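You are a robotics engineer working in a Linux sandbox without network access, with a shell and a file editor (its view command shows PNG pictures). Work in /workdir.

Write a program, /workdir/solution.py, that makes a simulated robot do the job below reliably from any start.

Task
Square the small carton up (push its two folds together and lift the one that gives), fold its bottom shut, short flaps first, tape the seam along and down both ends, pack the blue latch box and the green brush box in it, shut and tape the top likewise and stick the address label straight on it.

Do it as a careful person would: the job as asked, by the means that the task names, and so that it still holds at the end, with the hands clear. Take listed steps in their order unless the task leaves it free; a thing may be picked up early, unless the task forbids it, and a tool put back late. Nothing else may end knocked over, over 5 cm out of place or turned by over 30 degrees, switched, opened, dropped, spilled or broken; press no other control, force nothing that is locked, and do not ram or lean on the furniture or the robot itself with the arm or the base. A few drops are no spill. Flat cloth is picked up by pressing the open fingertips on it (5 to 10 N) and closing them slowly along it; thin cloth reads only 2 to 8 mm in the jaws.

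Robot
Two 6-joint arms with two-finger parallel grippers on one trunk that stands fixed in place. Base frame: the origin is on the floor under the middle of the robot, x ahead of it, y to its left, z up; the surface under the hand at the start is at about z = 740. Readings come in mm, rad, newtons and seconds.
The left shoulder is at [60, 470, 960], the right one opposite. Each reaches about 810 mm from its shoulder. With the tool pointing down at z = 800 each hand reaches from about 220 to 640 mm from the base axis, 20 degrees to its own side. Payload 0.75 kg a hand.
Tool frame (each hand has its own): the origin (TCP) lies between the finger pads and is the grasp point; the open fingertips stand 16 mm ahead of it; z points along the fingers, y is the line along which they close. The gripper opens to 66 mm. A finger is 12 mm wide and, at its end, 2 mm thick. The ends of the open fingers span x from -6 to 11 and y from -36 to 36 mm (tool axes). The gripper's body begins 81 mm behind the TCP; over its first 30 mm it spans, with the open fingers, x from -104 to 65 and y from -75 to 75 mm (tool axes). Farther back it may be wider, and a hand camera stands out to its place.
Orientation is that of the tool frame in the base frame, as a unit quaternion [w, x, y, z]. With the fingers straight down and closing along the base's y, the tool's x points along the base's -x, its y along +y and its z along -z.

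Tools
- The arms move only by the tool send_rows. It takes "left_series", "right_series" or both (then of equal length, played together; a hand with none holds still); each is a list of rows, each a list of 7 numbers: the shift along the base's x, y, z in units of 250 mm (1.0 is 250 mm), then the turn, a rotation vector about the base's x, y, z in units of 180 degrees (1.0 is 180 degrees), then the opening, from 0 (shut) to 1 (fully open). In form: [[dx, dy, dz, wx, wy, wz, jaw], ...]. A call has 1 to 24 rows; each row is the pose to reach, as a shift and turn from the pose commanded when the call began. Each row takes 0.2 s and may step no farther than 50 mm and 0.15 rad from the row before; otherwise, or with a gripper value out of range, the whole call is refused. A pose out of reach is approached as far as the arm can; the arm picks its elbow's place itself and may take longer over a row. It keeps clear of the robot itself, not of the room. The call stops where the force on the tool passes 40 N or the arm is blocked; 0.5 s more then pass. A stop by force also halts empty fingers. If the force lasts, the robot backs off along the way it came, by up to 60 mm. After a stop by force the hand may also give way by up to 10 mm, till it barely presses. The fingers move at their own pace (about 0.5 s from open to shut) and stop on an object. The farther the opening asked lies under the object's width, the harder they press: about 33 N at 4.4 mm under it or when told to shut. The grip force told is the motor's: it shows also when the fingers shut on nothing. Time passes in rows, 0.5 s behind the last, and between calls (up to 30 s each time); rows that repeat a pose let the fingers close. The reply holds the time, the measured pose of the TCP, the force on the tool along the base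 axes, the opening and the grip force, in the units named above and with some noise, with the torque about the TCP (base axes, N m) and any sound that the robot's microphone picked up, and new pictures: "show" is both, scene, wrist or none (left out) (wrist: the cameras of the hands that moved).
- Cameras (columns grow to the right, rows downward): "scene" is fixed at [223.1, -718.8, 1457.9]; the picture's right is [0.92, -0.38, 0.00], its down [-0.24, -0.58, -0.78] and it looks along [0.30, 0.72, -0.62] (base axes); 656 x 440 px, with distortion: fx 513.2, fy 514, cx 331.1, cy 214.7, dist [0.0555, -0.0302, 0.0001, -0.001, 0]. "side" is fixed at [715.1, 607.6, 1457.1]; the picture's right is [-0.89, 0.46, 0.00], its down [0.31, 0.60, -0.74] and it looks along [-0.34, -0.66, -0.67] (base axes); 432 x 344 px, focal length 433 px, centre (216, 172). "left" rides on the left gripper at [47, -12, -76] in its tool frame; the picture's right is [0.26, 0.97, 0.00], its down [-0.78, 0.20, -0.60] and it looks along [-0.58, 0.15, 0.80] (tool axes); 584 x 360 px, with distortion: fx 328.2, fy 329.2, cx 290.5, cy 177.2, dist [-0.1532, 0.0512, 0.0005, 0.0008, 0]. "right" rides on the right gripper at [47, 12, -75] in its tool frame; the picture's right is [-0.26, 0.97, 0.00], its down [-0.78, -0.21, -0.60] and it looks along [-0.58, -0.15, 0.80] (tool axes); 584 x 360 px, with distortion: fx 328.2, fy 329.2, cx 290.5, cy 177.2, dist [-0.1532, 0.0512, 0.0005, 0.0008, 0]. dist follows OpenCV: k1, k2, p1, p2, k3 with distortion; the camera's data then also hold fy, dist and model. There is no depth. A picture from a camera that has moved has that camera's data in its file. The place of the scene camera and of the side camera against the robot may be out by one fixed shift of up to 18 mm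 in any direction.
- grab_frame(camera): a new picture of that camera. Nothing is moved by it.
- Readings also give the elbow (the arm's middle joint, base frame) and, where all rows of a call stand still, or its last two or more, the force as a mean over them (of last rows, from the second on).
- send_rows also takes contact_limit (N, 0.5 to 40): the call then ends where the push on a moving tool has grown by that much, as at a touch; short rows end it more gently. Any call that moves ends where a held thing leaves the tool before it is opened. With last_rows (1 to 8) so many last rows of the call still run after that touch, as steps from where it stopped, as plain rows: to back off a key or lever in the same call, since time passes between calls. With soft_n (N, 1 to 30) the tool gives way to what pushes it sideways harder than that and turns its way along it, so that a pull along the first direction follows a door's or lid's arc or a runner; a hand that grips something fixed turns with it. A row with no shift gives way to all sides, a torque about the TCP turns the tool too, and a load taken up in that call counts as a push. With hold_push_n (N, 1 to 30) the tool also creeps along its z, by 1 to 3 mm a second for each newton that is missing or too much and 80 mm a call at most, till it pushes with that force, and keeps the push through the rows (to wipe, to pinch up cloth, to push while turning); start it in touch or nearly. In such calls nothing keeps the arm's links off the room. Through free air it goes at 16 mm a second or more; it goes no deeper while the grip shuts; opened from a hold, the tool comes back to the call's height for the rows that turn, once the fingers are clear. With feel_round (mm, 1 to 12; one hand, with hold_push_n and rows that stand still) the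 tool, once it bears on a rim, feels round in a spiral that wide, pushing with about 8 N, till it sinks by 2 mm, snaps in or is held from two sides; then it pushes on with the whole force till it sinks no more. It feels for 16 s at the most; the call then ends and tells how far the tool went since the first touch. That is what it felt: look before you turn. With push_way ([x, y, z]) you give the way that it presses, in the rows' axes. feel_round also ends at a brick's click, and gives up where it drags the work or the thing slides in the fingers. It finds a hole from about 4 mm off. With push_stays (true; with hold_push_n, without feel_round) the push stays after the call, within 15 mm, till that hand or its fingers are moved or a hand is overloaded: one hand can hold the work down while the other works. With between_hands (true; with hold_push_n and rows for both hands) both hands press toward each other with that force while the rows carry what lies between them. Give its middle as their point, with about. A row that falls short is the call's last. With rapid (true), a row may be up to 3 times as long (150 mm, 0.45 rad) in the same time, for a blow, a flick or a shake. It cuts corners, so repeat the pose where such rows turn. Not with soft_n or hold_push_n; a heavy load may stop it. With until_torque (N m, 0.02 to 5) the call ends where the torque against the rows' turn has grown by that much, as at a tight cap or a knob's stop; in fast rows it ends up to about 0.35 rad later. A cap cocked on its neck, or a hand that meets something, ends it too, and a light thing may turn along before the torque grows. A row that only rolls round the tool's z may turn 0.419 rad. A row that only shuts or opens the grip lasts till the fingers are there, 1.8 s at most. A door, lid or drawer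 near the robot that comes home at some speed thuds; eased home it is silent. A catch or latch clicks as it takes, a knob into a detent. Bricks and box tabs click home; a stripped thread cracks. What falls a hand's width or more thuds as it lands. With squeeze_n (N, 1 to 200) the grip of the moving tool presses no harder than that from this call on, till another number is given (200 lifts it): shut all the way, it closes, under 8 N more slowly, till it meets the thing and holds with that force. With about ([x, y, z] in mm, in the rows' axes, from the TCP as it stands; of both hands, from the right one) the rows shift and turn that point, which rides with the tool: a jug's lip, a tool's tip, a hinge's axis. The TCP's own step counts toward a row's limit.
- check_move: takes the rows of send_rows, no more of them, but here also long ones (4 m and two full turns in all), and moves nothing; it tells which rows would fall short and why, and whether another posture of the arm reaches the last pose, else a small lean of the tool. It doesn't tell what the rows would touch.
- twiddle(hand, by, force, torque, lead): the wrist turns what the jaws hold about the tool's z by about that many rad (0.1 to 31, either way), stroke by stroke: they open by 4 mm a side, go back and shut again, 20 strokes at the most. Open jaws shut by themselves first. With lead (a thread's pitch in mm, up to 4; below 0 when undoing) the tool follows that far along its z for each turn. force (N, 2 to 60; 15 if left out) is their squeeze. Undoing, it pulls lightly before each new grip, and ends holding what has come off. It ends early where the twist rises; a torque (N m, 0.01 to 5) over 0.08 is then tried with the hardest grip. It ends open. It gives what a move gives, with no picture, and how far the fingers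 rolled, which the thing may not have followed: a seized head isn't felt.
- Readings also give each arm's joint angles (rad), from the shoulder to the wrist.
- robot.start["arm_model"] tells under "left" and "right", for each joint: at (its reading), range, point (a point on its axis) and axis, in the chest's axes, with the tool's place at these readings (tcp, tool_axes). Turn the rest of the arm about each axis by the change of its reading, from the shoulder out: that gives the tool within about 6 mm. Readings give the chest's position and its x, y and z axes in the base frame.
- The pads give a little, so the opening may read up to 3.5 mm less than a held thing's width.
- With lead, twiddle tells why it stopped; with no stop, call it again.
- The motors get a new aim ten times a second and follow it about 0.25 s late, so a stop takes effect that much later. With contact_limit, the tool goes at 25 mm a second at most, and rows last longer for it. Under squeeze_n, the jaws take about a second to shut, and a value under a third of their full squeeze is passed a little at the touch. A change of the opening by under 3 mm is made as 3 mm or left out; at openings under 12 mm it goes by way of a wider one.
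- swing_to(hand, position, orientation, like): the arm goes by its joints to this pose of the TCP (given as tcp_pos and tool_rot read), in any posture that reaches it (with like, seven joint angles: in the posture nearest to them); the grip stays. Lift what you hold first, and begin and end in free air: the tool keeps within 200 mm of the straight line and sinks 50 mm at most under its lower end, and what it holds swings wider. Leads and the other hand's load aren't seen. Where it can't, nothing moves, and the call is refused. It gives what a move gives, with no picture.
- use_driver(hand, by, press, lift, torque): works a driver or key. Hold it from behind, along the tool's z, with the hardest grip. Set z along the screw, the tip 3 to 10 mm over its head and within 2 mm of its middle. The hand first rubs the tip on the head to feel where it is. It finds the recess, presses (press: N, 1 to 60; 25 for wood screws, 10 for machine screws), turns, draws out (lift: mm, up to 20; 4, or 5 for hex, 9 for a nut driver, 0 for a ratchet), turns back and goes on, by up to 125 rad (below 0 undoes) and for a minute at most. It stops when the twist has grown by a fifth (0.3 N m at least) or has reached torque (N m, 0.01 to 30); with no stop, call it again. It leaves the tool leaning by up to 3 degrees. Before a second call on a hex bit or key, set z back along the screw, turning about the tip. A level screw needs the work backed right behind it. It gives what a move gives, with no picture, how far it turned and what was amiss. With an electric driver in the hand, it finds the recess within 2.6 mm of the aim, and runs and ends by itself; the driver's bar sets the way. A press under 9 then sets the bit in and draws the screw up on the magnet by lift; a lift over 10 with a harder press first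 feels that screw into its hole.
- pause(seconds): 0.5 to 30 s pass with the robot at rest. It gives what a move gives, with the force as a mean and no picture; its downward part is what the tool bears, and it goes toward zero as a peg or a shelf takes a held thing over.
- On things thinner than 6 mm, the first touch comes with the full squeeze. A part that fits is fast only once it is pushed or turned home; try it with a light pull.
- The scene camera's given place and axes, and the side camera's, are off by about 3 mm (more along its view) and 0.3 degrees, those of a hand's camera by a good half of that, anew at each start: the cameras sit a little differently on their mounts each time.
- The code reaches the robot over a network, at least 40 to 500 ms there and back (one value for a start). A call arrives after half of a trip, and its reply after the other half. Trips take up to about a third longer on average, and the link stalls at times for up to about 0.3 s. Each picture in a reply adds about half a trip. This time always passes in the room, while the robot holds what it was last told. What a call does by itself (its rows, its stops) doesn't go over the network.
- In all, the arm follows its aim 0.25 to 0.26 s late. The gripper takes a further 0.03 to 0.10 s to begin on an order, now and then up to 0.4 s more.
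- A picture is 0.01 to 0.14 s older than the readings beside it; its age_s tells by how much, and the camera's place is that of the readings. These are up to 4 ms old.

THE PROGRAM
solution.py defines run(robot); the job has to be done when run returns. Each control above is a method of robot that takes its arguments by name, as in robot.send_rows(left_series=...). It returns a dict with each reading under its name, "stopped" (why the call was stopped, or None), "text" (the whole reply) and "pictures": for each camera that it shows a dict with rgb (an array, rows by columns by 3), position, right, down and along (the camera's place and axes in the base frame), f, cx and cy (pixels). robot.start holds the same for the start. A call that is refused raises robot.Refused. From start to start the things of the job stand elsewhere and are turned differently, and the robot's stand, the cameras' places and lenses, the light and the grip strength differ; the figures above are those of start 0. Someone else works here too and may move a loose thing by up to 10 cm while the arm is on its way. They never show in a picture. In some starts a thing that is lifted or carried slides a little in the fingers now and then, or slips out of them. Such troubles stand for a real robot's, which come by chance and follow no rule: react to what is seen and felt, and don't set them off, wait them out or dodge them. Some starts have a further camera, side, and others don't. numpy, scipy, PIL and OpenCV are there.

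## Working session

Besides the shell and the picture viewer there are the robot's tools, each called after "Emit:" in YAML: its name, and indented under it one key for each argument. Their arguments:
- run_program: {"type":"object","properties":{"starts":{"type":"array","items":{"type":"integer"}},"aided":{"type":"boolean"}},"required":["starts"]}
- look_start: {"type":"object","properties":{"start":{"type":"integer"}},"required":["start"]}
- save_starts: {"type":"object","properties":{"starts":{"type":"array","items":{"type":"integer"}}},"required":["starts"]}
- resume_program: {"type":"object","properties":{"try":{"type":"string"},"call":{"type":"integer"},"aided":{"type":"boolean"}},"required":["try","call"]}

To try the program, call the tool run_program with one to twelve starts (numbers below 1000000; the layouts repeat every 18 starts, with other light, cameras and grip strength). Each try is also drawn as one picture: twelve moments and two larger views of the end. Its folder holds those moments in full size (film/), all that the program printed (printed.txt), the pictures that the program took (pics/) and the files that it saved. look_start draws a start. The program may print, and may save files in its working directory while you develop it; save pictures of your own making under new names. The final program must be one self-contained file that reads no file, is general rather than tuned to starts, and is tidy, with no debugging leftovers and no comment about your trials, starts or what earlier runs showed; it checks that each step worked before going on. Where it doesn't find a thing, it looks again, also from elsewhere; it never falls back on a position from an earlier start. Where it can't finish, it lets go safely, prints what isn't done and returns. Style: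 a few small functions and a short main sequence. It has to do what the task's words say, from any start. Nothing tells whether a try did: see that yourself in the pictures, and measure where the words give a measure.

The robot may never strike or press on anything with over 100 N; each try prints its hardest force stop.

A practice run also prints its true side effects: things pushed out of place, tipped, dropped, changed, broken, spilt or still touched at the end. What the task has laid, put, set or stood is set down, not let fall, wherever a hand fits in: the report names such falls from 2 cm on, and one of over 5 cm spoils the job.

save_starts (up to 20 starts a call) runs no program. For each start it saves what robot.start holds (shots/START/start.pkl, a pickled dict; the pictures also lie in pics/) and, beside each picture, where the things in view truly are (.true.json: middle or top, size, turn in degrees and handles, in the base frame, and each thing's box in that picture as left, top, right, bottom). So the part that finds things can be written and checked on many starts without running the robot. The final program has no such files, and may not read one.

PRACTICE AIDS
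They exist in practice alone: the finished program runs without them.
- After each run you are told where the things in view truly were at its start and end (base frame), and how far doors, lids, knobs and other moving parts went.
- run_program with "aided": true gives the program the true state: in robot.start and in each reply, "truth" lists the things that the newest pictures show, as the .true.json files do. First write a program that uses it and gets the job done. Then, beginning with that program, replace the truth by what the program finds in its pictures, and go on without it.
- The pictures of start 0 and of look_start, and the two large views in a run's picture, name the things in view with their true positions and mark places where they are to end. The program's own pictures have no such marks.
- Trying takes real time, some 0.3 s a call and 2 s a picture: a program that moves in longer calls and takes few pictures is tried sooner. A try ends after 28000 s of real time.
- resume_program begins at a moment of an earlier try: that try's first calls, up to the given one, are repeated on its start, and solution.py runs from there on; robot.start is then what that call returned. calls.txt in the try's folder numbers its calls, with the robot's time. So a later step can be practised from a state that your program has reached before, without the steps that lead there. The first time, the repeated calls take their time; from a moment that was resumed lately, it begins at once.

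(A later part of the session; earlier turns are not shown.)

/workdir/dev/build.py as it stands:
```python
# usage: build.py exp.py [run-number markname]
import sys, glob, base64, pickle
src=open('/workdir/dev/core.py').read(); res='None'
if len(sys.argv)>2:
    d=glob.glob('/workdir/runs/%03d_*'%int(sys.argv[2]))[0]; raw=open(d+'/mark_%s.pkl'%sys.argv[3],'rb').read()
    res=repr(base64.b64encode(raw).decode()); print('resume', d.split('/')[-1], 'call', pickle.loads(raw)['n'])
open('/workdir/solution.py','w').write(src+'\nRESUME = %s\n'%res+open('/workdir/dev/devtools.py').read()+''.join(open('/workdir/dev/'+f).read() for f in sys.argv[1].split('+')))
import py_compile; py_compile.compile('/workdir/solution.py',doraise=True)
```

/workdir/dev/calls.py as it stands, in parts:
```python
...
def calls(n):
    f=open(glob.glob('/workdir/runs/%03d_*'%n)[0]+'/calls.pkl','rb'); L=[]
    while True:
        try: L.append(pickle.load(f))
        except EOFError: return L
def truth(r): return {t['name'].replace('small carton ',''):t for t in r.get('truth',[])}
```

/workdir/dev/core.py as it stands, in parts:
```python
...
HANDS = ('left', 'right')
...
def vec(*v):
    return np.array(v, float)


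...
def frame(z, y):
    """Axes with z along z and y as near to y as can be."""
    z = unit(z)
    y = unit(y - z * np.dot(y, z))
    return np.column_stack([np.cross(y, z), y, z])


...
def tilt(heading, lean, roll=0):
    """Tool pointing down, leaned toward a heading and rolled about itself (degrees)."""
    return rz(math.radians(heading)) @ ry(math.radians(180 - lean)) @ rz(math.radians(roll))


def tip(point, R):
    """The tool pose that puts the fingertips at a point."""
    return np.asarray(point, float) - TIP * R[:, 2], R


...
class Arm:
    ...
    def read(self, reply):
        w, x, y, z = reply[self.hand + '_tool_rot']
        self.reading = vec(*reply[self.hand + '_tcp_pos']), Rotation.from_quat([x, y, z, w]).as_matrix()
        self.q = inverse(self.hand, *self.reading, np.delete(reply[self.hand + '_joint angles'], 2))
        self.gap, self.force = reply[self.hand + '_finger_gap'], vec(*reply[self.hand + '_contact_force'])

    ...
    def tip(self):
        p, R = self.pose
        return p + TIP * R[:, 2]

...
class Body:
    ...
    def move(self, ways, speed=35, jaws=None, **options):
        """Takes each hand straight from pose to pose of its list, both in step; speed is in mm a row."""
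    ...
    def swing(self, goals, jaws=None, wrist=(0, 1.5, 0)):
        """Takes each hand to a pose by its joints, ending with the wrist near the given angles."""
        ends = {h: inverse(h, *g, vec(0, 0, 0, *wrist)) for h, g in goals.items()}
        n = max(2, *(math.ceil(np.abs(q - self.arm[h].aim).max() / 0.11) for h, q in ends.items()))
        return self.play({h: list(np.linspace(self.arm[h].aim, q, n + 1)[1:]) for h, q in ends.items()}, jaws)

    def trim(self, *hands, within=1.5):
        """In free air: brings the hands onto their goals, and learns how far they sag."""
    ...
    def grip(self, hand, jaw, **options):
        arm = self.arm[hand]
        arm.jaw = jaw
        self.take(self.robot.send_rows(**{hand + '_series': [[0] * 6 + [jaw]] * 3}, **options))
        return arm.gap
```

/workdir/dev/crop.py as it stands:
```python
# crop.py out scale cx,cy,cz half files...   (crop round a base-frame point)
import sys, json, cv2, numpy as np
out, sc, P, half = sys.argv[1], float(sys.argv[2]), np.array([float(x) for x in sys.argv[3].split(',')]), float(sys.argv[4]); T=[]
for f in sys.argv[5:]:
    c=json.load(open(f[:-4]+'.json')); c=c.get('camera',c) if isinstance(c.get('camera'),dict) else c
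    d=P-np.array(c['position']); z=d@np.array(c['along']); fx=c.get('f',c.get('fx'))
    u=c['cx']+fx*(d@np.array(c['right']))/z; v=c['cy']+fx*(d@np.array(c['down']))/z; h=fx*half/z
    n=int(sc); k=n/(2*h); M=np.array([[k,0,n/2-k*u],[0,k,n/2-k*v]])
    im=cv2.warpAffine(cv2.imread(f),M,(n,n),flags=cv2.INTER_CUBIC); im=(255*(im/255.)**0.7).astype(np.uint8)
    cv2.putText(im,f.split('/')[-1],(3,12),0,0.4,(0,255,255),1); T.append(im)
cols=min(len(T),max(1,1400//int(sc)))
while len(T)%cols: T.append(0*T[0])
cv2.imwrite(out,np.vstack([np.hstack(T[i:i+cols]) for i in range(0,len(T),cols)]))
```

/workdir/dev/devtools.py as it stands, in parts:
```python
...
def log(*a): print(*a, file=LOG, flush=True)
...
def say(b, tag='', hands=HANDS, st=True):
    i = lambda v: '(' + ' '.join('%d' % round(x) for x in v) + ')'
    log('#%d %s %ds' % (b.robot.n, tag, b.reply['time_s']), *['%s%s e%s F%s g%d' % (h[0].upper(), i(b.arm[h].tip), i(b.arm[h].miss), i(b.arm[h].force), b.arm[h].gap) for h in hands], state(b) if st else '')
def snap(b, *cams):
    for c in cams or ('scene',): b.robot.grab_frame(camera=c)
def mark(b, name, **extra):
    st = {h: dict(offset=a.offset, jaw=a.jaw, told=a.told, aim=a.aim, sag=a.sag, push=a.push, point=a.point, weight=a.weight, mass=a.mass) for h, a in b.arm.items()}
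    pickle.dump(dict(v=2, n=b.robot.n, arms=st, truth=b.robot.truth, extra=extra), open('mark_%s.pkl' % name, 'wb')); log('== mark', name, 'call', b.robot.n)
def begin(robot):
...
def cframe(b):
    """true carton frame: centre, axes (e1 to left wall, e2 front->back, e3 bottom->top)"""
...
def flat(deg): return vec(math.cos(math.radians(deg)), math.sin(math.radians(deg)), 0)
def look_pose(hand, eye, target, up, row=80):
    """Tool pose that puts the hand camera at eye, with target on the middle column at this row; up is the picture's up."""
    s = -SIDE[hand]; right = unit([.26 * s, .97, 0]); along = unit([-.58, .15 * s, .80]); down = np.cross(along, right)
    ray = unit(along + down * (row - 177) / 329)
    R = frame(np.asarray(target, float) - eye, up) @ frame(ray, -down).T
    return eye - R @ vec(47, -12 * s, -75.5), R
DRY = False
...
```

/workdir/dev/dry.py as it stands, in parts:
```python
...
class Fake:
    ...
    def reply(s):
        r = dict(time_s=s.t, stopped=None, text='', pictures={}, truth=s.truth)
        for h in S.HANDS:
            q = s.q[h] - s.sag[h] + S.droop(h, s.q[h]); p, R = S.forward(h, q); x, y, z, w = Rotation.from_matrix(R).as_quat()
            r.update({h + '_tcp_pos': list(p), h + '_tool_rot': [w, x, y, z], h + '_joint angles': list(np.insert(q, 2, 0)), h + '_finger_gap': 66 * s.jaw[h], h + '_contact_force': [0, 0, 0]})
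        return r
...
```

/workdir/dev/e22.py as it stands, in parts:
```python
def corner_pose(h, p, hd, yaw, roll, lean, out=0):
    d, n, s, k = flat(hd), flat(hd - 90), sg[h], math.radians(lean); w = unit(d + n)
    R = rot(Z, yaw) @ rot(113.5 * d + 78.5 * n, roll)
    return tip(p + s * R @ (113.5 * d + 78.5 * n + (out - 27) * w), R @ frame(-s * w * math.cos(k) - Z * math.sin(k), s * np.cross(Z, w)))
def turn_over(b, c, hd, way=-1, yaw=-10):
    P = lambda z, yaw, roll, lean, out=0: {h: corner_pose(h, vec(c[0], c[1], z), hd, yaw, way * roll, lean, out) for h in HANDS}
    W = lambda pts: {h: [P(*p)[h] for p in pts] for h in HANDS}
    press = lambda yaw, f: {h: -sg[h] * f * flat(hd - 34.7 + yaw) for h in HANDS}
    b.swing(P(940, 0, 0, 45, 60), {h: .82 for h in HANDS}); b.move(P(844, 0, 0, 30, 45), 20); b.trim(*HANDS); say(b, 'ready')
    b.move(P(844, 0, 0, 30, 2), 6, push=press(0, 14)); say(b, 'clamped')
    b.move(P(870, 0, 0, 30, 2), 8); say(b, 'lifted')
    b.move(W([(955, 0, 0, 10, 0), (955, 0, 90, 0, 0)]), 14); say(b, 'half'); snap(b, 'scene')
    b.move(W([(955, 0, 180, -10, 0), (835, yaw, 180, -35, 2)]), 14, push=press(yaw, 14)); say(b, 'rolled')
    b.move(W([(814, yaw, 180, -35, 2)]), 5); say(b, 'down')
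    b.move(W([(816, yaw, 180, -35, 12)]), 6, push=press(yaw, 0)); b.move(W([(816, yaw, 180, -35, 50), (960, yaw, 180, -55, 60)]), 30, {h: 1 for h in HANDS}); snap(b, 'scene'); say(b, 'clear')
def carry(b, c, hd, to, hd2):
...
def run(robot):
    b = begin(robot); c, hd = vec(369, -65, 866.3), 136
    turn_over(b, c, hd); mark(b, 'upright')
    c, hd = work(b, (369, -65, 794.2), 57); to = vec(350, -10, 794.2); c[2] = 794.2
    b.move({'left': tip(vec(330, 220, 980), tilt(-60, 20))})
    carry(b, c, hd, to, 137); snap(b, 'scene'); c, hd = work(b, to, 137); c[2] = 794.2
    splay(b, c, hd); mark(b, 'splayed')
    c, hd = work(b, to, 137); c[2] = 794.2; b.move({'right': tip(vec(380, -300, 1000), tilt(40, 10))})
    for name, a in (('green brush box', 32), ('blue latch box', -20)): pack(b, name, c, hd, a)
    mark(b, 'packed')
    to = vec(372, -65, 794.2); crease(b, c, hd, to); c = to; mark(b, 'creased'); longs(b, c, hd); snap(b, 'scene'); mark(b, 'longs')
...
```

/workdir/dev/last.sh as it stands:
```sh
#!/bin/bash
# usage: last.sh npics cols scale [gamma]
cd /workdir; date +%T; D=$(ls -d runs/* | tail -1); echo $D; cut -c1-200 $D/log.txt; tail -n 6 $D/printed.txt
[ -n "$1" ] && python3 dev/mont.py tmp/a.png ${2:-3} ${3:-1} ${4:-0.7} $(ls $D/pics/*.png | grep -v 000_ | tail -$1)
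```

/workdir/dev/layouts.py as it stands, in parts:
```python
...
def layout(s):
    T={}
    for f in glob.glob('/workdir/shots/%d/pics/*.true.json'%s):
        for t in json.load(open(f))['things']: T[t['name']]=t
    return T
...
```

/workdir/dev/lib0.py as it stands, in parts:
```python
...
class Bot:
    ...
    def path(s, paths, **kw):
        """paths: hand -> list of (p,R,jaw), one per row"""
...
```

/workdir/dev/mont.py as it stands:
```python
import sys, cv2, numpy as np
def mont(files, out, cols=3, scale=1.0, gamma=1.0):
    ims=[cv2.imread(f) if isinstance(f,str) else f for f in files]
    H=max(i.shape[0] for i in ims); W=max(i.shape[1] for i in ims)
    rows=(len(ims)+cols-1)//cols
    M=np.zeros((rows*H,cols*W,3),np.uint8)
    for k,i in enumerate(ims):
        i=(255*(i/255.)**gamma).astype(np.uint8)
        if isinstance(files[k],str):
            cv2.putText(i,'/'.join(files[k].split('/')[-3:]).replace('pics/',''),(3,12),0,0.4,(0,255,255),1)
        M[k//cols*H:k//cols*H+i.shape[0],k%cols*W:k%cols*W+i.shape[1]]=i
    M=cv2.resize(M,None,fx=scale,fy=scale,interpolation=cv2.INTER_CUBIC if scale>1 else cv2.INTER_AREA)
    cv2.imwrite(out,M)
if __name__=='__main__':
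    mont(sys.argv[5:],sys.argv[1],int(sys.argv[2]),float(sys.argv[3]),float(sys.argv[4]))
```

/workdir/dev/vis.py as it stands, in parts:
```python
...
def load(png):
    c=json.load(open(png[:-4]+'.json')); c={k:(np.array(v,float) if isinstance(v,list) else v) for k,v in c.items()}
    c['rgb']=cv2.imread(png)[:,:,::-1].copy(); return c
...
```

```bash
cd /workdir; head -24 runs/039_start13/log.txt | cut -c1-220; python3 dev/crop.py tmp/a.png 450 369,-65,860 260 $(ls runs/039_start13/pics/*scene.png | head -3)
```

```text
#165 ready 392s L(341 89 843) e(-1 0 -1) F(-2 2 -2) g53 R(396 -217 844) e(0 1 0) F(-2 1 1) g53 w91 b[92 94 90 90] t[1 0 1 1] c(369 -65 866) h-43 e1z0.00 e2z0.00 e3z-1.00
#166 clamped 395s L(341 44 848) e(-1 -1 3) F(-7 18 3) g55 R(404 -181 845) e(8 -5 0) F(7 -16 -2) g54 w91 b[92 94 90 90] t[1 0 -1 1] c(375 -66 866) h-39 e1z-0.00 e2z0.00 e3z-1.00
#167 lifted 397s L(340 45 869) e(-2 -1 -1) F(-4 14 -2) g55 R(403 -181 871) e(7 -5 1) F(3 -15 -1) g54 w91 b[92 94 90 90] t[1 0 -1 1] c(374 -65 890) h-39 e1z0.01 e2z0.02 e3z-1.00
  #168 STOP stopped in row 22 (left hand): the held thing left the tool; the commanded pose is now the measured one
#168 half 403s L(349 46 943) e(0 0 0) F(0 1 0) g46 R(398 -179 963) e(0 0 0) F(0 0 1) g54 w91 b[92 93 90 90] t[1 0 -1 1] c(355 -70 956) h-77 e1z0.63 e2z-0.77 e3z0.01
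  #171 STOP stopped in row 3 (right hand): the held thing left the tool; the commanded pose is now the measured one
#171 rolled 409s L(363 51 930) e(0 0 0) F(2 -1 -1) g54 R(380 -178 930) e(0 0 0) F(-1 0 0) g53 w91 b[91 92 90 90] t[1 0 -1 1] c(375 -63 912) h-120 e1z-0.03 e2z0.07 e3z1.00
  #173 STOP stopped in row 5 (left hand): the force on the tool passed its limit at 40 N (the readings are from after the 
#173 down 414s L(362 22 912) e(0 0 0) F(1 0 2) g54 R(370 -172 852) e(0 0 0) F(-2 -1 0) g53 w91 b[91 92 90 90] t[2 19 1 2] c(377 -58 792) h-127 e1z0.00 e2z0.00 e3z1.00
  #174 STOP stopped in row 12 (left hand): the force on the tool passed its limit at 40 N (the readings are from after the
  #175 STOP stopped in row 5 (left hand): the force on the tool passed its limit at 43 N (the readings are from after the 
#176 clear 419s L(382 64 881) e(0 0 0) F(-1 1 -3) g56 R(370 -206 821) e(0 0 0) F(-2 -2 0) g58 w91 b[90 91 90 90] t[1 10 -1 1] c(448 -3 862) h-77 e1z0.94 e2z-0.01 e3z0.35
== mark upright call 176
#180 pinched 431s R(389 -17 916) e(15 1 41) F(6 0 27) g0 w91 b[90 91 90 90] t[0 10 -1 1] c(455 39 796) h-47 e1z0.00 e2z0.06 e3z1.00
#182 carried 436s R(298 -65 872) e(1 1 -3) F(2 4 0) g39 w91 b[90 91 90 90] t[0 10 -1 1] c(456 62 813) h-47 e1z-0.00 e2z0.32 e3z0.95
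#190 over 454s L(489 140 890) e(-1 0 1) F(-1 0 -1) g59 R(423 -15 888) e(0 0 -1) F(1 1 -2) g58 w91 b[90 91 90 90] t[0 10 -1 2] c(442 57 812) h-40 e1z-0.00 e2z0.29 e3z0.96
#191 pinch 456s L(490 140 890) e(0 0 1) F(0 0 0) g0 R(423 -15 889) e(0 0 0) F(1 0 -2) g0 w91 b[90 91 90 90] t[0 10 -1 2] c(442 57 812) h-40 e1z-0.00 e2z0.29 e3z0.96
#192 bent 462s L(524 167 865) e(4 0 10) F(7 2 7) g0 R(394 -47 856) e(1 -5 1) F(0 1 -3) g0 w91 b[90 91 90 90] t[0 10 -1 0] c(390 9 822) h-33 e1z-0.01 e2z1.00 e3z0.07
#196 splayed 469s L(519 160 974) e(4 -3 0) F(8 -3 2) g33 R(396 -39 980) e(-2 -1 6) F(-4 -4 -2) g33 w91 b[90 91 90 90] t[0 10 1 -1] c(378 -11 818) h-32 e1z-0.01 e2z1.00 e3z0.00
== mark splayed call 196
#203 grip 485s L(320 250 760) e(-1 2 2) F(1 -1 0) g43 
  #205 STOP stopped in row 15 (left hand): the force on the tool passed its limit at 43 N (the readings are from after the
#205 over 492s L(351 -16 917) e(0 0 0) F(-4 4 -1) g43 
{'centre': [349.0, -18.0, 913.0], 'yaw': 147.0, 'tilt': 0, 'foot_top_z': [897.0, 929.0]}
```

View /workdir/tmp/a.png

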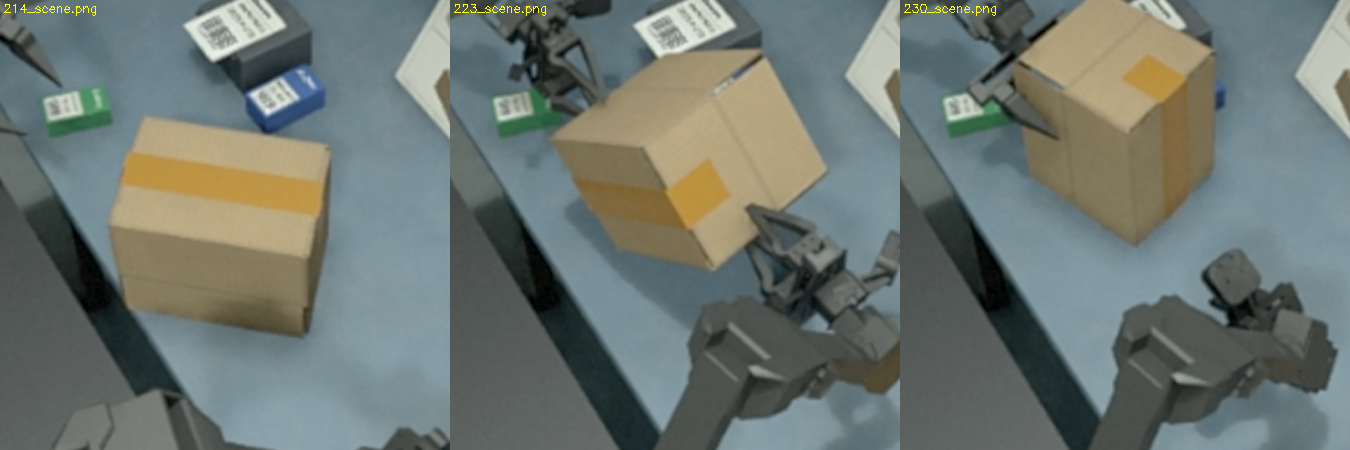

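```bash
cd /workdir; python3 - <<'EOF'
s=open('dev/e22.py').read()
s=s.replace("(out - 27)","(out - 33)").replace("{h: .82 for h in HANDS}","{h: 1 for h in HANDS}")
s=s.replace("(955, 0, 90, 0, 0)]), 14)","(955, 0, 90, 0, 0)]), 11)").replace("-35, 2)]), 14, push","-35, 2)]), 11, push")
s=s.replace("say(b, 'half'); snap(b, 'scene')","say(b, 'half'); snap(b, 'scene'); assert not b.reply['stopped']")
s=s.replace("turn_over(b, c, hd); mark(b, 'upright')","turn_over(b, c, hd); mark(b, 'upright'); assert DRY or cframe(b)[1][2, 2] > .99")
open('dev/e22.py','w').write(s)
EOF
python3 dev/build.py e13.py+e22.py 36 looked; python3 dev/dry.py | cut -c1-150 | tail -1
```

```text
resume 036_start13 call 161
dry ok: 207 s, calls 247
```

Emit:
resume_program:
  try: "036_start13"
  call: 161
  aided: true

```text
start 13: the program ran to its end; ended at 616 s after 97 calls; force stops 1, the hardest at 43 N; side effects: none; picture: runs/040_start13/film.png
truly, at the start (base frame, mm): small carton middle [445.0, -55.0, 742.0], turned -90.0 degrees; blue latch box middle [562.0, 100.0, 760.0], turned -76.0 degrees; small carton inside top [400.0, -55.0, 818.0], turned -90.0 degrees; green brush box middle [321.0, 248.0, 756.0], turned -106.0 degrees; address label middle [550.0, 220.0, 815.0], turned -90.0 degrees; label feeder middle [576.0, 220.0, 777.0], turned -90.0 degrees; small carton back bottom flap middle [356.0, -205.0, 751.0], turned to 0.0 degrees (shut 90.0, open 0.0); small carton front bottom flap middle [356.0, -55.0, 742.0], turned to 0.0 degrees (shut 90.0, open 0.0); small carton left bottom flap middle [360.0, -20.0, 748.0], turned to 0.0 degrees (shut 90.0, open 0.0); small carton left wall middle [445.0, -20.0, 748.0], turned to 2.0 degrees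 (shut 90.0, open 0.0); small carton back wall middle [445.0, -205.0, 751.0], turned to 178.0 degrees (shut 90.0, open 0.0); small carton left top flap middle [530.0, -20.0, 748.0], turned to 0.0 degrees (shut 90.0, open 0.0); small carton back top flap middle [534.0, -205.0, 751.0], turned to 0.0 degrees (shut 90.0, open 0.0); small carton front top flap middle [534.0, -55.0, 742.0], turned to 0.0 degrees (shut 90.0, open 0.0)
truly, at the end (base frame, mm): small carton middle [340.0, -127.0, 792.0], turned 141.0 degrees; blue latch box middle [552.0, 127.0, 760.0], turned -80.0 degrees; green brush box middle [420.0, -52.0, 760.0], turned 140.0 degrees; address label middle [550.0, 220.0, 815.0], turned -90.0 degrees; small carton back top flap middle [420.0, -32.0, 868.0], turned to 49.5 degrees (shut 90.0, open 0.0); small carton front top flap middle [357.0, -106.0, 870.0], turned to 46.0 degrees (shut 90.0, open 0.0); small carton right top flap middle [331.0, -23.0, 835.0], turned to 95.8 degrees (shut 90.0, open 0.0); small carton left top flap middle [476.0, -137.0, 877.0], turned to 1.3 degrees (shut 90.0, open 0.0); small carton back wall middle [438.0, -9.0, 792.0], turned to 89.0 degrees (shut 90.0, open 0.0); small carton right wall middle [302.0, 2.0, 792.0], turned to 91.0 degrees (shut 90.0, open 0.0); small carton left wall middle [476.0, -138.0, 792.0], turned to 91.0 degrees (shut 90.0, open 0.0); small carton back bottom flap middle [414.0, -39.0, 742.0], turned to 90.0 degrees (shut 90.0, open 0.0); small carton right bottom flap middle [331.0, -23.0, 746.0], turned to 89.8 degrees (shut 90.0, open 0.0); small carton left bottom flap middle [447.0, -114.0, 746.0], turned to 89.8 degrees (shut 90.0, open 0.0); label feeder middle [576.0, 220.0,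 777.0], turned -90.0 degrees; yellow tape gun middle [461.0, -474.0, 769.0], turned 9.0 degrees
truly, parts that move: small carton back bottom flap turns from 90 (shut) to 0 (open) degrees: 0 at the start, 0 to 90.1 on the way, 90 at the end; small carton front bottom flap turns from 90 (shut) to 0 (open) degrees: 0 at the start, 0 to 90.5 on the way, 90.1 at the end; small carton left bottom flap turns from 90 (shut) to 0 (open) degrees: 0 at the start, 0 to 91.9 on the way, 89.8 at the end; small carton left wall turns from 90 (shut) to 0 (open) degrees: 2 at the start, 2 to 91.3 on the way, 91 at the end; small carton back wall turns from 90 (shut) to 0 (open) degrees: 178 at the start, 88.7 to 178 on the way, 89 at the end; small carton left top flap turns from 90 (shut) to 0 (open) degrees: 0 at the start, -7.4 to 2.6 on the way, 1.3 at the end; small carton back top flap turns from 90 (shut) to 0 (open) degrees: 0 at the start, -71.8 to 88.3 on the way, 49.5 at the end; small carton front top flap turns from 90 (shut) to 0 (open) degrees: 0 at the start, -73.2 to 82.6 on the way, 46 at the end
```

```bash
cd /workdir; sh dev/last.sh
```

```text
22:28:47
runs/040_start13
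#165 ready 391s L(342 82 843) e(0 0 -1) F(1 0 -2) g65 R(397 -212 843) e(1 0 -1) F(-2 0 2) g65 w91 b[92 94 90 90] t[1 0 1 1] c(369 -65 866) h-43 e1z0.00 e2z0.00 e3z-1.00
#166 clamped 394s L(344 39 849) e(1 0 5) F(-8 20 5) g66 R(404 -174 845) e(8 -5 1) F(3 -17 0) g66 w91 b[92 94 90 90] t[1 0 0 1] c(376 -66 866) h-40 e1z0.00 e2z0.00 e3z-1.00
#167 lifted 397s L(342 39 870) e(-1 0 0) F(-5 15 -1) g66 R(403 -174 870) e(7 -5 0) F(5 -13 -1) g66 w91 b[92 94 90 90] t[1 0 0 1] c(374 -66 889) h-39 e1z0.01 e2z0.02 e3z-1.00
#169 half 404s L(347 38 944) e(-1 -1 -5) F(-2 13 -6) g66 R(394 -170 962) e(4 -2 1) F(3 -14 3) g66 w91 b[92 93 90 90] t[1 0 0 1] c(352 -68 956) h-77 e1z0.63 e2z-0.77 e3z0.00
#172 rolled 413s L(376 43 838) e(4 1 3) F(1 12 -1) g66 R(361 -171 833) e(-5 2 -2) F(-5 -12 -2) g66 w91 b[91 92 90 90] t[1 0 0 1] c(368 -62 817) h-127 e1z-0.01 e2z-0.03 e3z1.00
#173 down 415s L(378 44 817) e(5 1 3) F(1 12 -1) g66 R(362 -170 812) e(-4 2 -2) F(0 -11 -1) g66 w91 b[91 92 90 90] t[1 0 0 1] c(370 -62 797) h-127 e1z-0.02 e2z-0.03 e3z1.00
#176 clear 420s L(360 99 961) e(0 -1 1) F(0 0 -1) g65 R(378 -228 959) e(0 1 -1) F(3 -1 -1) g65 w91 b[91 92 90 90] t[1 0 0 1] c(367 -63 792) h-124 e1z-0.00 e2z0.00 e3z1.00
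== mark upright call 176
#180 pinched 431s R(303 -18 877) e(-1 1 2) F(-3 -6 0) g2 w91 b[91 92 90 90] t[1 0 0 1] c(367 -63 792) h-124 e1z0.00 e2z-0.00 e3z1.00
#182 carried 437s R(297 -66 876) e(-1 1 1) F(-1 -3 -1) g39 w91 b[91 91 90 90] t[1 0 1 1] c(351 -12 792) h-43 e1z-0.00 e2z0.00 e3z1.00
#189 over 452s L(379 67 889) e(0 0 0) F(0 0 -1) g59 R(322 -92 889) e(-1 0 0) F(1 1 -1) g60 w91 b[91 91 90 90] t[1 0 1 1] c(351 -12 792) h-43 e1z-0.00 e2z0.00 e3z1.00
#190 pinch 454s L(379 67 889) e(0 -1 0) F(2 -1 1) g2 R(323 -92 889) e(0 0 0) F(-3 -1 1) g2 w91 b[91 91 90 90] t[1 0 0 0] c(351 -12 792) h-44 e1z0.00 e2z0.00 e3z1.00
#191 bent 460s L(412 101 856) e(5 4 2) F(1 5 1) g2 R(294 -122 855) e(0 -1 1) F(-4 -7 2) g2 w91 b[90 91 90 90] t[1 0 -73 -72] c(354 -10 792) h-43 e1z-0.00 e2z0.00 e3z1.00
#195 splayed 467s L(402 93 975) e(-1 1 1) F(-2 2 -2) g33 R(300 -117 974) e(1 -1 0) F(-2 -2 -2) g33 w91 b[90 91 90 90] t[1 0 -39 -38] c(351 -12 792) h-44 e1z0.00 e2z0.00 e3z1.00
== mark splayed call 195
#202 grip 482s L(321 248 758) e(0 0 0) F(-1 1 -1) g43 
#206 over 493s L(320 1 875) e(0 0 0) F(3 -4 0) g43 
{'centre': [318.0, -1.0, 873.0], 'yaw': 136.0, 'tilt': 0, 'foot_top_z': [857.0, 889.0]}
#208 down 498s L(318 2 765) e(-1 1 0) F(1 -2 -1) g43 w91 b[90 90 90 90] t[1 0 -39 -38] c(351 -11 792) h-44 e1z0.00 e2z-0.00 e3z1.00
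green brush box [ 31.6 -15.5 -31.2] 136.0 w91 b[90 90 90 90] t[1 0 -39 -38] c(351 -11 792) h-44 e1z-0.00 e2z0.00 e3z1.00
#220 grip 521s L(569 109 783) e(6 -4 17) F(-3 4 10) g0 
#225 over 534s L(356 -35 883) e(-1 0 0) F(-2 3 -3) g0 
{'centre': [552.0, 127.0, 760.0], 'yaw': -80.0, 'tilt': 0, 'foot_top_z': [740.0, 780.0]}
  #227 STOP stopped in row 3 (left hand): the force on the tool passed its limit at 43 N (the readings are from after the 
#227 down 538s L(370 -45 832) e(0 0 0) F(-2 4 0) g0 w91 b[90 90 90 90] t[1 1 -38 -31] c(416 -102 792) h-26 e1z0.00 e2z-0.00 e3z1.00
blue latch box [-45.9 239.7 -34.2] -80.0 w91 b[? 90 90 90] t[1 1 -38 -26] c(416 -102 792) h-26 e1z-0.00 e2z-0.00 e3z1.00
== mark packed call 231
#234 held 552s L(269 68 880) e(-1 1 -3) F(0 -1 -1) g0 R(380 -299 1004) e(0 1 4) F(-1 1 1) g33 w91 b[? 90 90 90] t[1 1 -38 -26] c(416 -102 792) h-26 e1z-0.00 e2z-0.00 e3z1.00
#235 slid 555s L(290 15 879) e(-1 1 -3) F(-2 2 -2) g0 R(380 -299 1004) e(0 1 4) F(0 0 0) g33 w91 b[? 90 90 90] t[1 1 -38 -26] c(416 -102 792) h-26 e1z-0.00 e2z-0.00 e3z1.00
#238 down 565s R(461 -136 824) e(10 2 26) F(1 -2 20) g66 w91 b[? 90 90 90] t[-7 3 -38 -26] c(385 -69 792) h-29 e1z-0.00 e2z-0.00 e3z1.00
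#240 squeezed 569s R(462 -137 823) e(11 1 21) F(1 -2 11) g17 w91 b[? 90 90 90] t[0 9 -38 -26] c(380 -64 792) h-29 e1z-0.00 e2z0.00 e3z1.00
#244 down 579s L(296 8 799) e(2 0 1) F(2 -2 2) g66 w91 b[90 90 90 ?] t[0 138 -38 -26] c(378 -65 792) h-29 e1z-0.00 e2z-0.00 e3z1.00
#246 squeezed 585s L(293 9 799) e(-2 1 -3) F(0 -3 4) g17 w91 b[90 90 90 ?] t[-1 164 -38 -26] c(374 -62 792) h-28 e1z-0.00 e2z-0.00 e3z1.00
#249 creased 590s L(277 26 928) e(-1 2 -4) F(0 3 -2) g60 R(467 -154 933) e(0 0 2) F(-6 -3 -3) g59 w91 b[90 90 90 ?] t[1 96 -38 -26] c(371 -61 792) h-28 e1z-0.00 e2z-0.00 e3z1.00
== mark creased call 249
#252 ready 601s L(463 28 868) e(0 0 -1) F(0 0 0) g0 R(281 -158 870) e(1 0 2) F(1 0 0) g0 w91 b[90 90 90 ?] t[1 96 -38 -26] c(371 -61 792) h-28 e1z-0.00 e2z-0.00 e3z1.00
#253 half 605s L(407 -32 888) e(7 5 0) F(-1 6 1) g0 R(343 -93 889) e(-1 0 2) F(-1 -2 0) g0 w91 b[90 90 90 ?] t[1 96 34 41] c(389 -67 792) h-38 e1z-0.00 e2z-0.00 e3z1.00
#255 shut 611s L(394 -47 848) e(4 0 6) F(2 0 3) g0 R(357 -78 851) e(2 4 10) F(1 2 5) g0 w91 b[90 90 90 ?] t[1 96 83 88] c(389 -67 792) h-38 e1z-0.00 e2z0.00 e3z1.00
#257 let go 615s L(412 -22 960) e(-1 0 -4) F(-2 2 -1) g0 R(331 -107 966) e(0 0 2) F(1 0 0) g0 w91 b[? 90 ? ?] t[1 96 46 50] c(388 -68 792) h-39 e1z-0.00 e2z-0.00 e3z1.00
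== mark longs call 258
```

```bash
cd /workdir; cat dev/calls.py; python3 - <<'EOF'
import pickle,numpy as np
f=open('/workdir/runs/040_start13/calls.pkl','rb'); n=160
while 1:
    try: c=pickle.load(f)
    except EOFError: break
    n+=1
    if 208<=n<=228:
        T={t['name']:t for t in c[2].get('truth',[])}
        print(n,c[0],c[2].get('time_s'),c[2].get('left_tcp_pos'),c[2].get('left_contact_force'),T.get('small carton inside',{}).get('centre'),T.get('small carton back wall',{}).get('centre'),T.get('blue latch box',{}).get('centre'))
EOF
```

```text
import pickle, glob, sys, numpy as np
def calls(n):
    f=open(glob.glob('/workdir/runs/%03d_*'%n)[0]+'/calls.pkl','rb'); L=[]
    while True:
        try: L.append(pickle.load(f))
        except EOFError: return L
def truth(r): return {t['name'].replace('small carton ',''):t for t in r.get('truth',[])}
208 send_rows 498.5 [322.4, 6.9, 785.8] [0.6, -2.0, -0.8] None [406.0, 42.0, 792.0] [563.0, 113.0, 760.0]
209 grab_frame None None None None [406.0, 42.0, 792.0] [563.0, 113.0, 760.0]
210 send_rows 500.8 [322.8, 6.6, 786.1] [-0.9, 0.4, -1.3] None [405.0, 42.0, 792.0] [563.0, 113.0, 760.0]
211 send_rows 503.9 [321.9, 7.4, 958.7] [0.7, -0.2, -1.0] None [405.0, 43.0, 792.0] [563.0, 113.0, 760.0]
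212 grab_frame None None None None [405.0, 43.0, 792.0] [563.0, 113.0, 760.0]
213 send_rows 509.7 [558.4, 116.8, 901.7] [-10.9, 8.4, -1.9] None [485.0, 73.0, 792.0] [563.0, 113.0, 760.0]
214 grab_frame None None None None [485.0, 73.0, 792.0] [563.0, 113.0, 760.0]
215 send_rows 512.2 [560.4, 118.6, 831.2] [-10.5, 9.0, 0.4] None [465.0, 73.0, 777.0] [563.0, 113.0, 760.0]
216 send_rows 513.9 [559.9, 118.7, 827.5] [-5.6, 4.1, 2.3] None [461.0, 73.0, 778.0] [563.0, 113.0, 760.0]
217 send_rows 515.8 [559.2, 118.8, 826.4] [0.1, -0.1, 3.1] None [460.0, 73.0, 779.0] [563.0, 113.0, 760.0]
218 send_rows 517.2 [560.1, 119.1, 824.3] [-6.5, 5.0, 4.2] None [459.0, 72.0, 781.0] [563.0, 113.0, 760.0]
219 send_rows 519.4 [566.0, 117.3, 803.2] [3.1, -1.2, 12.1] None [462.0, 56.0, 789.0] [563.0, 113.0, 760.0]
220 send_rows 521.4 [565.1, 116.5, 799.7] [-3.4, 3.5, 10.0] None [480.0, 13.0, 762.0] [553.0, 127.0, 760.0]
221 send_rows 525.7 [467.9, 52.1, 966.5] [12.5, -11.3, 2.9] None [479.0, 12.0, 765.0] [552.0, 127.0, 760.0]
222 send_rows 530.0 [358.5, -27.8, 890.0] [0.3, -2.2, -1.2] None [457.0, -34.0, 792.0] [552.0, 127.0, 760.0]
223 send_rows 531.6 [360.1, -27.1, 902.0] [-2.9, 2.9, -1.4] None [457.0, -34.0, 792.0] [552.0, 127.0, 760.0]
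224 send_rows 533.2 [360.4, -28.3, 902.3] [5.9, -7.8, 1.1] None [457.0, -34.0, 792.0] [552.0, 127.0, 760.0]
225 send_rows 534.7 [359.0, -27.9, 903.9] [-1.6, 2.8, -2.6] None [457.0, -34.0, 792.0] [552.0, 127.0, 760.0]
226 send_rows 537.4 [370.4, -35.3, 852.1] [-2.3, 6.9, 20.6] None [453.0, -30.0, 792.0] [552.0, 127.0, 760.0]
227 send_rows 538.9 [373.5, -37.0, 852.9] [-2.4, 3.5, -0.3] None [451.0, -34.0, 792.0] [552.0, 127.0, 760.0]
228 grab_frame None None None None [451.0, -34.0, 792.0] [552.0, 127.0, 760.0]
```

View /workdir/runs/040_start13/film.png

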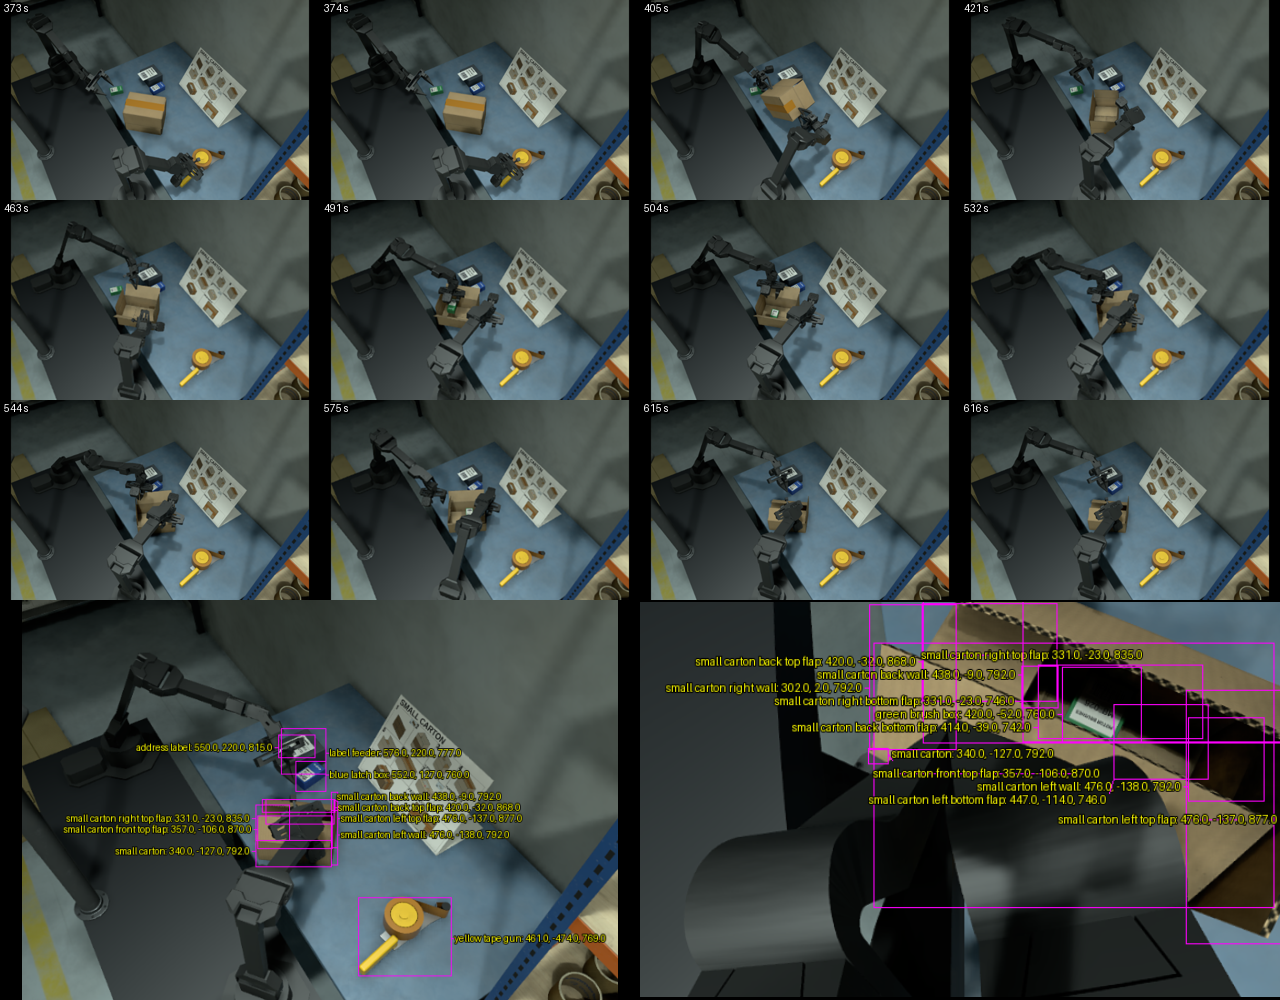

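```bash
cd /workdir; python3 - <<'EOF'
import sys; sys.path.insert(0,'dev')
from layouts import *
T=layout(13)
for n in ('address label','label feeder','blue latch box','green brush box'): print(T[n])
EOF
cat > dev/e23.py <<'EOF'
def run(robot):
    b = begin(robot); c, hd = vec(369, -65, 866.3), 136; d, n = flat(hd), flat(hd - 90); zt = 920.5; l = b.left
    u = X; E = vec(493, 220, 814.5)
    def H(p, u, pitch): return tip(p, frame(u * math.cos(math.radians(pitch)) - Z * math.sin(math.radians(pitch)), Z))
    def tell(tag):
        t = {t['name']: t for t in b.reply['truth']}.get('address label')
        log('#%d' % b.robot.n, tag, l.tip, l.gap, l.force, t and {k: v for k, v in t.items() if k not in ('name', 'box')}, b.robot.truth['label feeder']['centre'])
    b.move({'left': tip(vec(330, 200, 1000), tilt(-40, 20))}); b.swing({'left': look_pose('left', E + vec(-110, 0, 130), E + 20 * X, Z)}); snap(b, 'left')
    Q = E + 17 * u
    b.swing({'left': H(Q - 35 * u + 50 * Z, u, 55)}, {'left': .7}); b.trim('left'); snap(b, 'left'); b.move({'left': H(Q - 3 * Z, u, 55)}, 10); tell('in'); snap(b, 'left'); mark(b, 'in')
    b.grip('left', 0); tell('grip'); snap(b, 'left', 'side')
    b.move({'left': H(Q + 10 * u + 40 * Z, u, 55)}, 5); tell('peel1'); snap(b, 'side')
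    b.move({'left': H(Q + 20 * u + 130 * Z, u, 55)}, 8); tell('peel2'); snap(b, 'side', 'scene')
    P = vec(c[0], c[1], zt) + 35 * n + 40 * d
    b.move({'left': [H(Q + 230 * Z, u, 55), H(P + 120 * Z, -d, 22)]}, 20); b.trim('left'); tell('over'); snap(b, 'side', 'scene', 'left'); mark(b, 'over')
    b.move({'left': H(P + 50 * Z, -d, 22)}, 10); tell('50'); snap(b, 'scene')
EOF
python3 dev/build.py e23.py 36 looked; python3 dev/dry.py v | cut -c1-150
```

```text
{'name': 'address label', 'centre': [550.0, 220.0, 815.0], 'size': [76.0, 114.0, 0.0], 'yaw': -90.0, 'tilt': 0, 'foot_top_z': [814.0, 816.0], 'box': [248, 152, 352, 246]}
{'name': 'label feeder', 'centre': [576.0, 220.0, 777.0], 'size': [120.0, 118.0, 75.0], 'yaw': -90.0, 'tilt': 0, 'foot_top_z': [740.0, 815.0], 'box': [226, 134, 359, 260]}
{'name': 'blue latch box', 'centre': [562.0, 100.0, 760.0], 'size': [50.0, 95.0, 40.0], 'yaw': -76.0, 'tilt': 0, 'foot_top_z': [740.0, 780.0], 'box': [157, 111, 216, 204]}
{'name': 'green brush box', 'centre': [321.0, 248.0, 756.0], 'size': [45.0, 85.0, 32.0], 'yaw': -106.0, 'tilt': 0, 'foot_top_z': [740.0, 772.0], 'box': [348, -18, 420, 17]}
resume 036_start13 call 161
#162 {'left jump': 27, 'left singular': 4, 'left q4': 151} l[  42  -11  121 -326   45   42]
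#163 {'left q4': 184} l[  45  -10  110 -359   60    6]
#164 {'left q4': 178} l[  48    7  120 -227   56  -21]
#165 {'left q4': 46} l[  51   21  129 -108   53  -46]
#167 {} l[ 39  16 110 -42  34 -16]
#169 {} l[ 36  27 105 -48  28 -11]
#171 {} l[ 36  27 105 -48  28 -11]
#174 {} l[ 35  23 102 -38  33 -23]
#176 {} l[ 34  16  93 -26  45 -39]
#179 {} l[ 63   8 105 -90  21  11]
#183 {} l[  63   14  111 -121   25   43]
dry ok: 41 s, calls 184
```

```bash
cd /workdir; sed -i "s/b.move({'left': tip(vec(330, 200, 1000), tilt(-40, 20))})/b.swing({'left': tip(vec(330, 200, 1000), tilt(-40, 20))})/" dev/e23.py; python3 dev/build.py e23.py 36 looked; python3 dev/dry.py v | cut -c1-150 | head -5
```

```text
resume 036_start13 call 161
#162 {} l[ 56 -10 124 -63  40 -21]
#163 {} l[ 45 -10 110   1  60   6]
#164 {} l[ 48   8 120 -57  56 -22]
#165 {} l[  51   21  129 -108   53  -46]
#167 {} l[ 39  16 110 -42  34 -16]
```

Emit:
resume_program:
  try: "036_start13"
  call: 161
  aided: true

```text
start 13: the program ran to its end; ended at 434 s after 27 calls; force stops 0; side effects: spares label is still touched; picture: runs/041_start13/film.png
truly, at the start (base frame, mm): small carton middle [445.0, -55.0, 742.0], turned -90.0 degrees; blue latch box middle [562.0, 100.0, 760.0], turned -76.0 degrees; small carton inside top [400.0, -55.0, 818.0], turned -90.0 degrees; green brush box middle [321.0, 248.0, 756.0], turned -106.0 degrees; address label middle [550.0, 220.0, 815.0], turned -90.0 degrees; label feeder middle [576.0, 220.0, 777.0], turned -90.0 degrees; small carton back bottom flap middle [356.0, -205.0, 751.0], turned to 0.0 degrees (shut 90.0, open 0.0); small carton front bottom flap middle [356.0, -55.0, 742.0], turned to 0.0 degrees (shut 90.0, open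 0.0); small carton left bottom flap middle [360.0, -20.0, 748.0], turned to 0.0 degrees (shut 90.0, open 0.0); small carton left wall middle [445.0, -20.0, 748.0], turned to 2.0 degrees (shut 90.0, open 0.0); small carton back wall middle [445.0, -205.0, 751.0], turned to 178.0 degrees (shut 90.0, open 0.0); small carton left top flap middle [530.0, -20.0, 748.0], turned to 0.0 degrees (shut 90.0, open 0.0); small carton back top flap middle [534.0, -205.0, 751.0], turned to 0.0 degrees (shut 90.0, open 0.0); small carton front top flap middle [534.0, -55.0, 742.0], turned to 0.0 degrees (shut 90.0, open 0.0)
truly, at the end (base frame, mm): blue latch box middle [563.0, 113.0, 760.0], turned -89.0 degrees; small carton inside top [368.0, -64.0, 911.0], turned 136.0 degrees; green brush box middle [321.0, 248.0, 756.0], turned -106.0 degrees; address label middle [390.0, -40.0, 947.0], turned -133.0 degrees; small carton right bottom flap middle [316.0, -13.0, 910.0], turned to 94.4 degrees (shut 90.0, open 0.0); small carton front bottom flap middle [395.0, -36.0, 917.0], turned to 90.5 degrees (shut 90.0, open 0.0); small carton back bottom flap middle [344.0, -94.0, 917.0], turned to 90.1 degrees (shut 90.0, open 0.0); yellow tape gun middle [461.0, -474.0, 769.0], turned 9.0 degrees; small carton left bottom flap middle [422.0, -116.0, 912.0], turned to 91.9 degrees (shut 90.0, open 0.0); small carton back wall middle [317.0, -122.0, 866.0], turned to 88.7 degrees (shut 90.0, open 0.0); small carton left wall middle [450.0, -142.0, 866.0], turned to 91.3 degrees (shut 90.0, open 0.0); small carton back top flap middle [318.0, -121.0, 778.0], turned to 1.1 degrees (shut 90.0, open 0.0); small carton left top flap middle [450.0, -142.0, 782.0], turned to 0.7 degrees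 (shut 90.0, open 0.0); label feeder middle [577.0, 220.0, 777.0], turned -89.0 degrees; empty tape core middle [610.0, -860.0, 984.0], turned 90.0 degrees
truly, parts that move: small carton back bottom flap turns from 90 (shut) to 0 (open) degrees: 0 at the start, 0 to 90.1 on the way, 90.1 at the end; small carton front bottom flap turns from 90 (shut) to 0 (open) degrees: 0 at the start, 0 to 90.5 on the way, 90.5 at the end; small carton left bottom flap turns from 90 (shut) to 0 (open) degrees: 0 at the start, 0 to 91.9 on the way, 91.9 at the end; small carton left wall turns from 90 (shut) to 0 (open) degrees: 2 at the start, 2 to 91.3 on the way, 91.3 at the end; small carton back wall turns from 90 (shut) to 0 (open) degrees: 178 at the start, 88.7 to 178 on the way, 88.7 at the end; small carton left top flap turns from 90 (shut) to 0 (open) degrees: 0 at the start, 0 to 0.7 on the way, 0.7 at the end; small carton back top flap turns from 90 (shut) to 0 (open) degrees: 0 at the start, 0 to 1.1 on the way, 1.1 at the end; small carton front top flap turns from 90 (shut) to 0 (open) degrees: 0 at the start, 0 to 0.7 on the way, 0.7 at the end
```

```bash
cd /workdir; sh dev/last.sh; D=$(ls -d runs/* | tail -1); python3 dev/mont.py tmp/b.png 3 0.8 0.7 $D/pics/*left.png; python3 dev/crop.py tmp/c.png 350 510,220,870 130 $(ls $D/pics/*side.png | tail -4 | head -3); python3 dev/crop.py tmp/d.png 350 370,-30,980 170 $(ls $D/pics/*side.png | tail -1) $(ls $D/pics/*scene.png | tail -2); python3 -c "
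import cv2,numpy as np
I=[cv2.imread('tmp/%s.png'%k) for k in 'bcd']; W=max(i.shape[1] for i in I)
cv2.imwrite('tmp/a.png',np.vstack([np.pad(i,((0,0),(0,W-i.shape[1]),(0,0))) for i in I]))"
```

```text
22:32:24
runs/041_start13
#170 in [509.4 220.7 809.6] 46.5 [ 2.4 -1.3 -0.9] {'centre': [550.0, 220.0, 815.0], 'size': [76.0, 114.0, 0.0], 'yaw': -90.0, 'tilt': 0, 'foot_top_z': [814.0, 816.0]} [576.0, 220.0, 777.0]
== mark in call 171
#172 grip [509.6 218.  820.4] 6.3 [-10.6   3.8  14.8] {'centre': [554.0, 219.0, 823.0], 'size': [76.0, 114.0, 0.0], 'yaw': -88.0, 'tilt': 0, 'foot_top_z': [815.0, 830.0]} [577.0, 220.0, 777.0]
#175 peel1 [520.2 220.9 855.2] 0.0 [-2.   1.3 -0.7] {'centre': [558.0, 221.0, 841.0], 'size': [76.0, 114.0, 0.0], 'yaw': -89.0, 'tilt': 26, 'foot_top_z': [815.0, 868.0]} [577.0, 220.0, 777.0]
#177 peel2 [531.  220.4 944.8] 0.0 [-0.5  0.4 -0.9] {'centre': [549.0, 221.0, 907.0], 'size': [76.0, 114.0, 0.0], 'yaw': -89.0, 'tilt': 63, 'foot_top_z': [857.0, 958.0]} [577.0, 220.0, 777.0]
#183 over [ 364.6  -12.3 1040.6] 0.0 [ 1.4 -2.9 -0.8] {'centre': [390.0, -38.0, 1015.0], 'size': [76.0, 114.0, 0.0], 'yaw': -132.0, 'tilt': 36, 'foot_top_z': [984.0, 1046.0]} [577.0, 220.0, 777.0]
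== mark over call 186
#187 50 [363.  -12.9 969.4] 0.0 [ 0.7 -2.1 -0.8] {'centre': [390.0, -40.0, 947.0], 'size': [76.0, 114.0, 0.0], 'yaw': -133.0, 'tilt': 32, 'foot_top_z': [919.0, 975.0]} [577.0, 220.0, 777.0]
```

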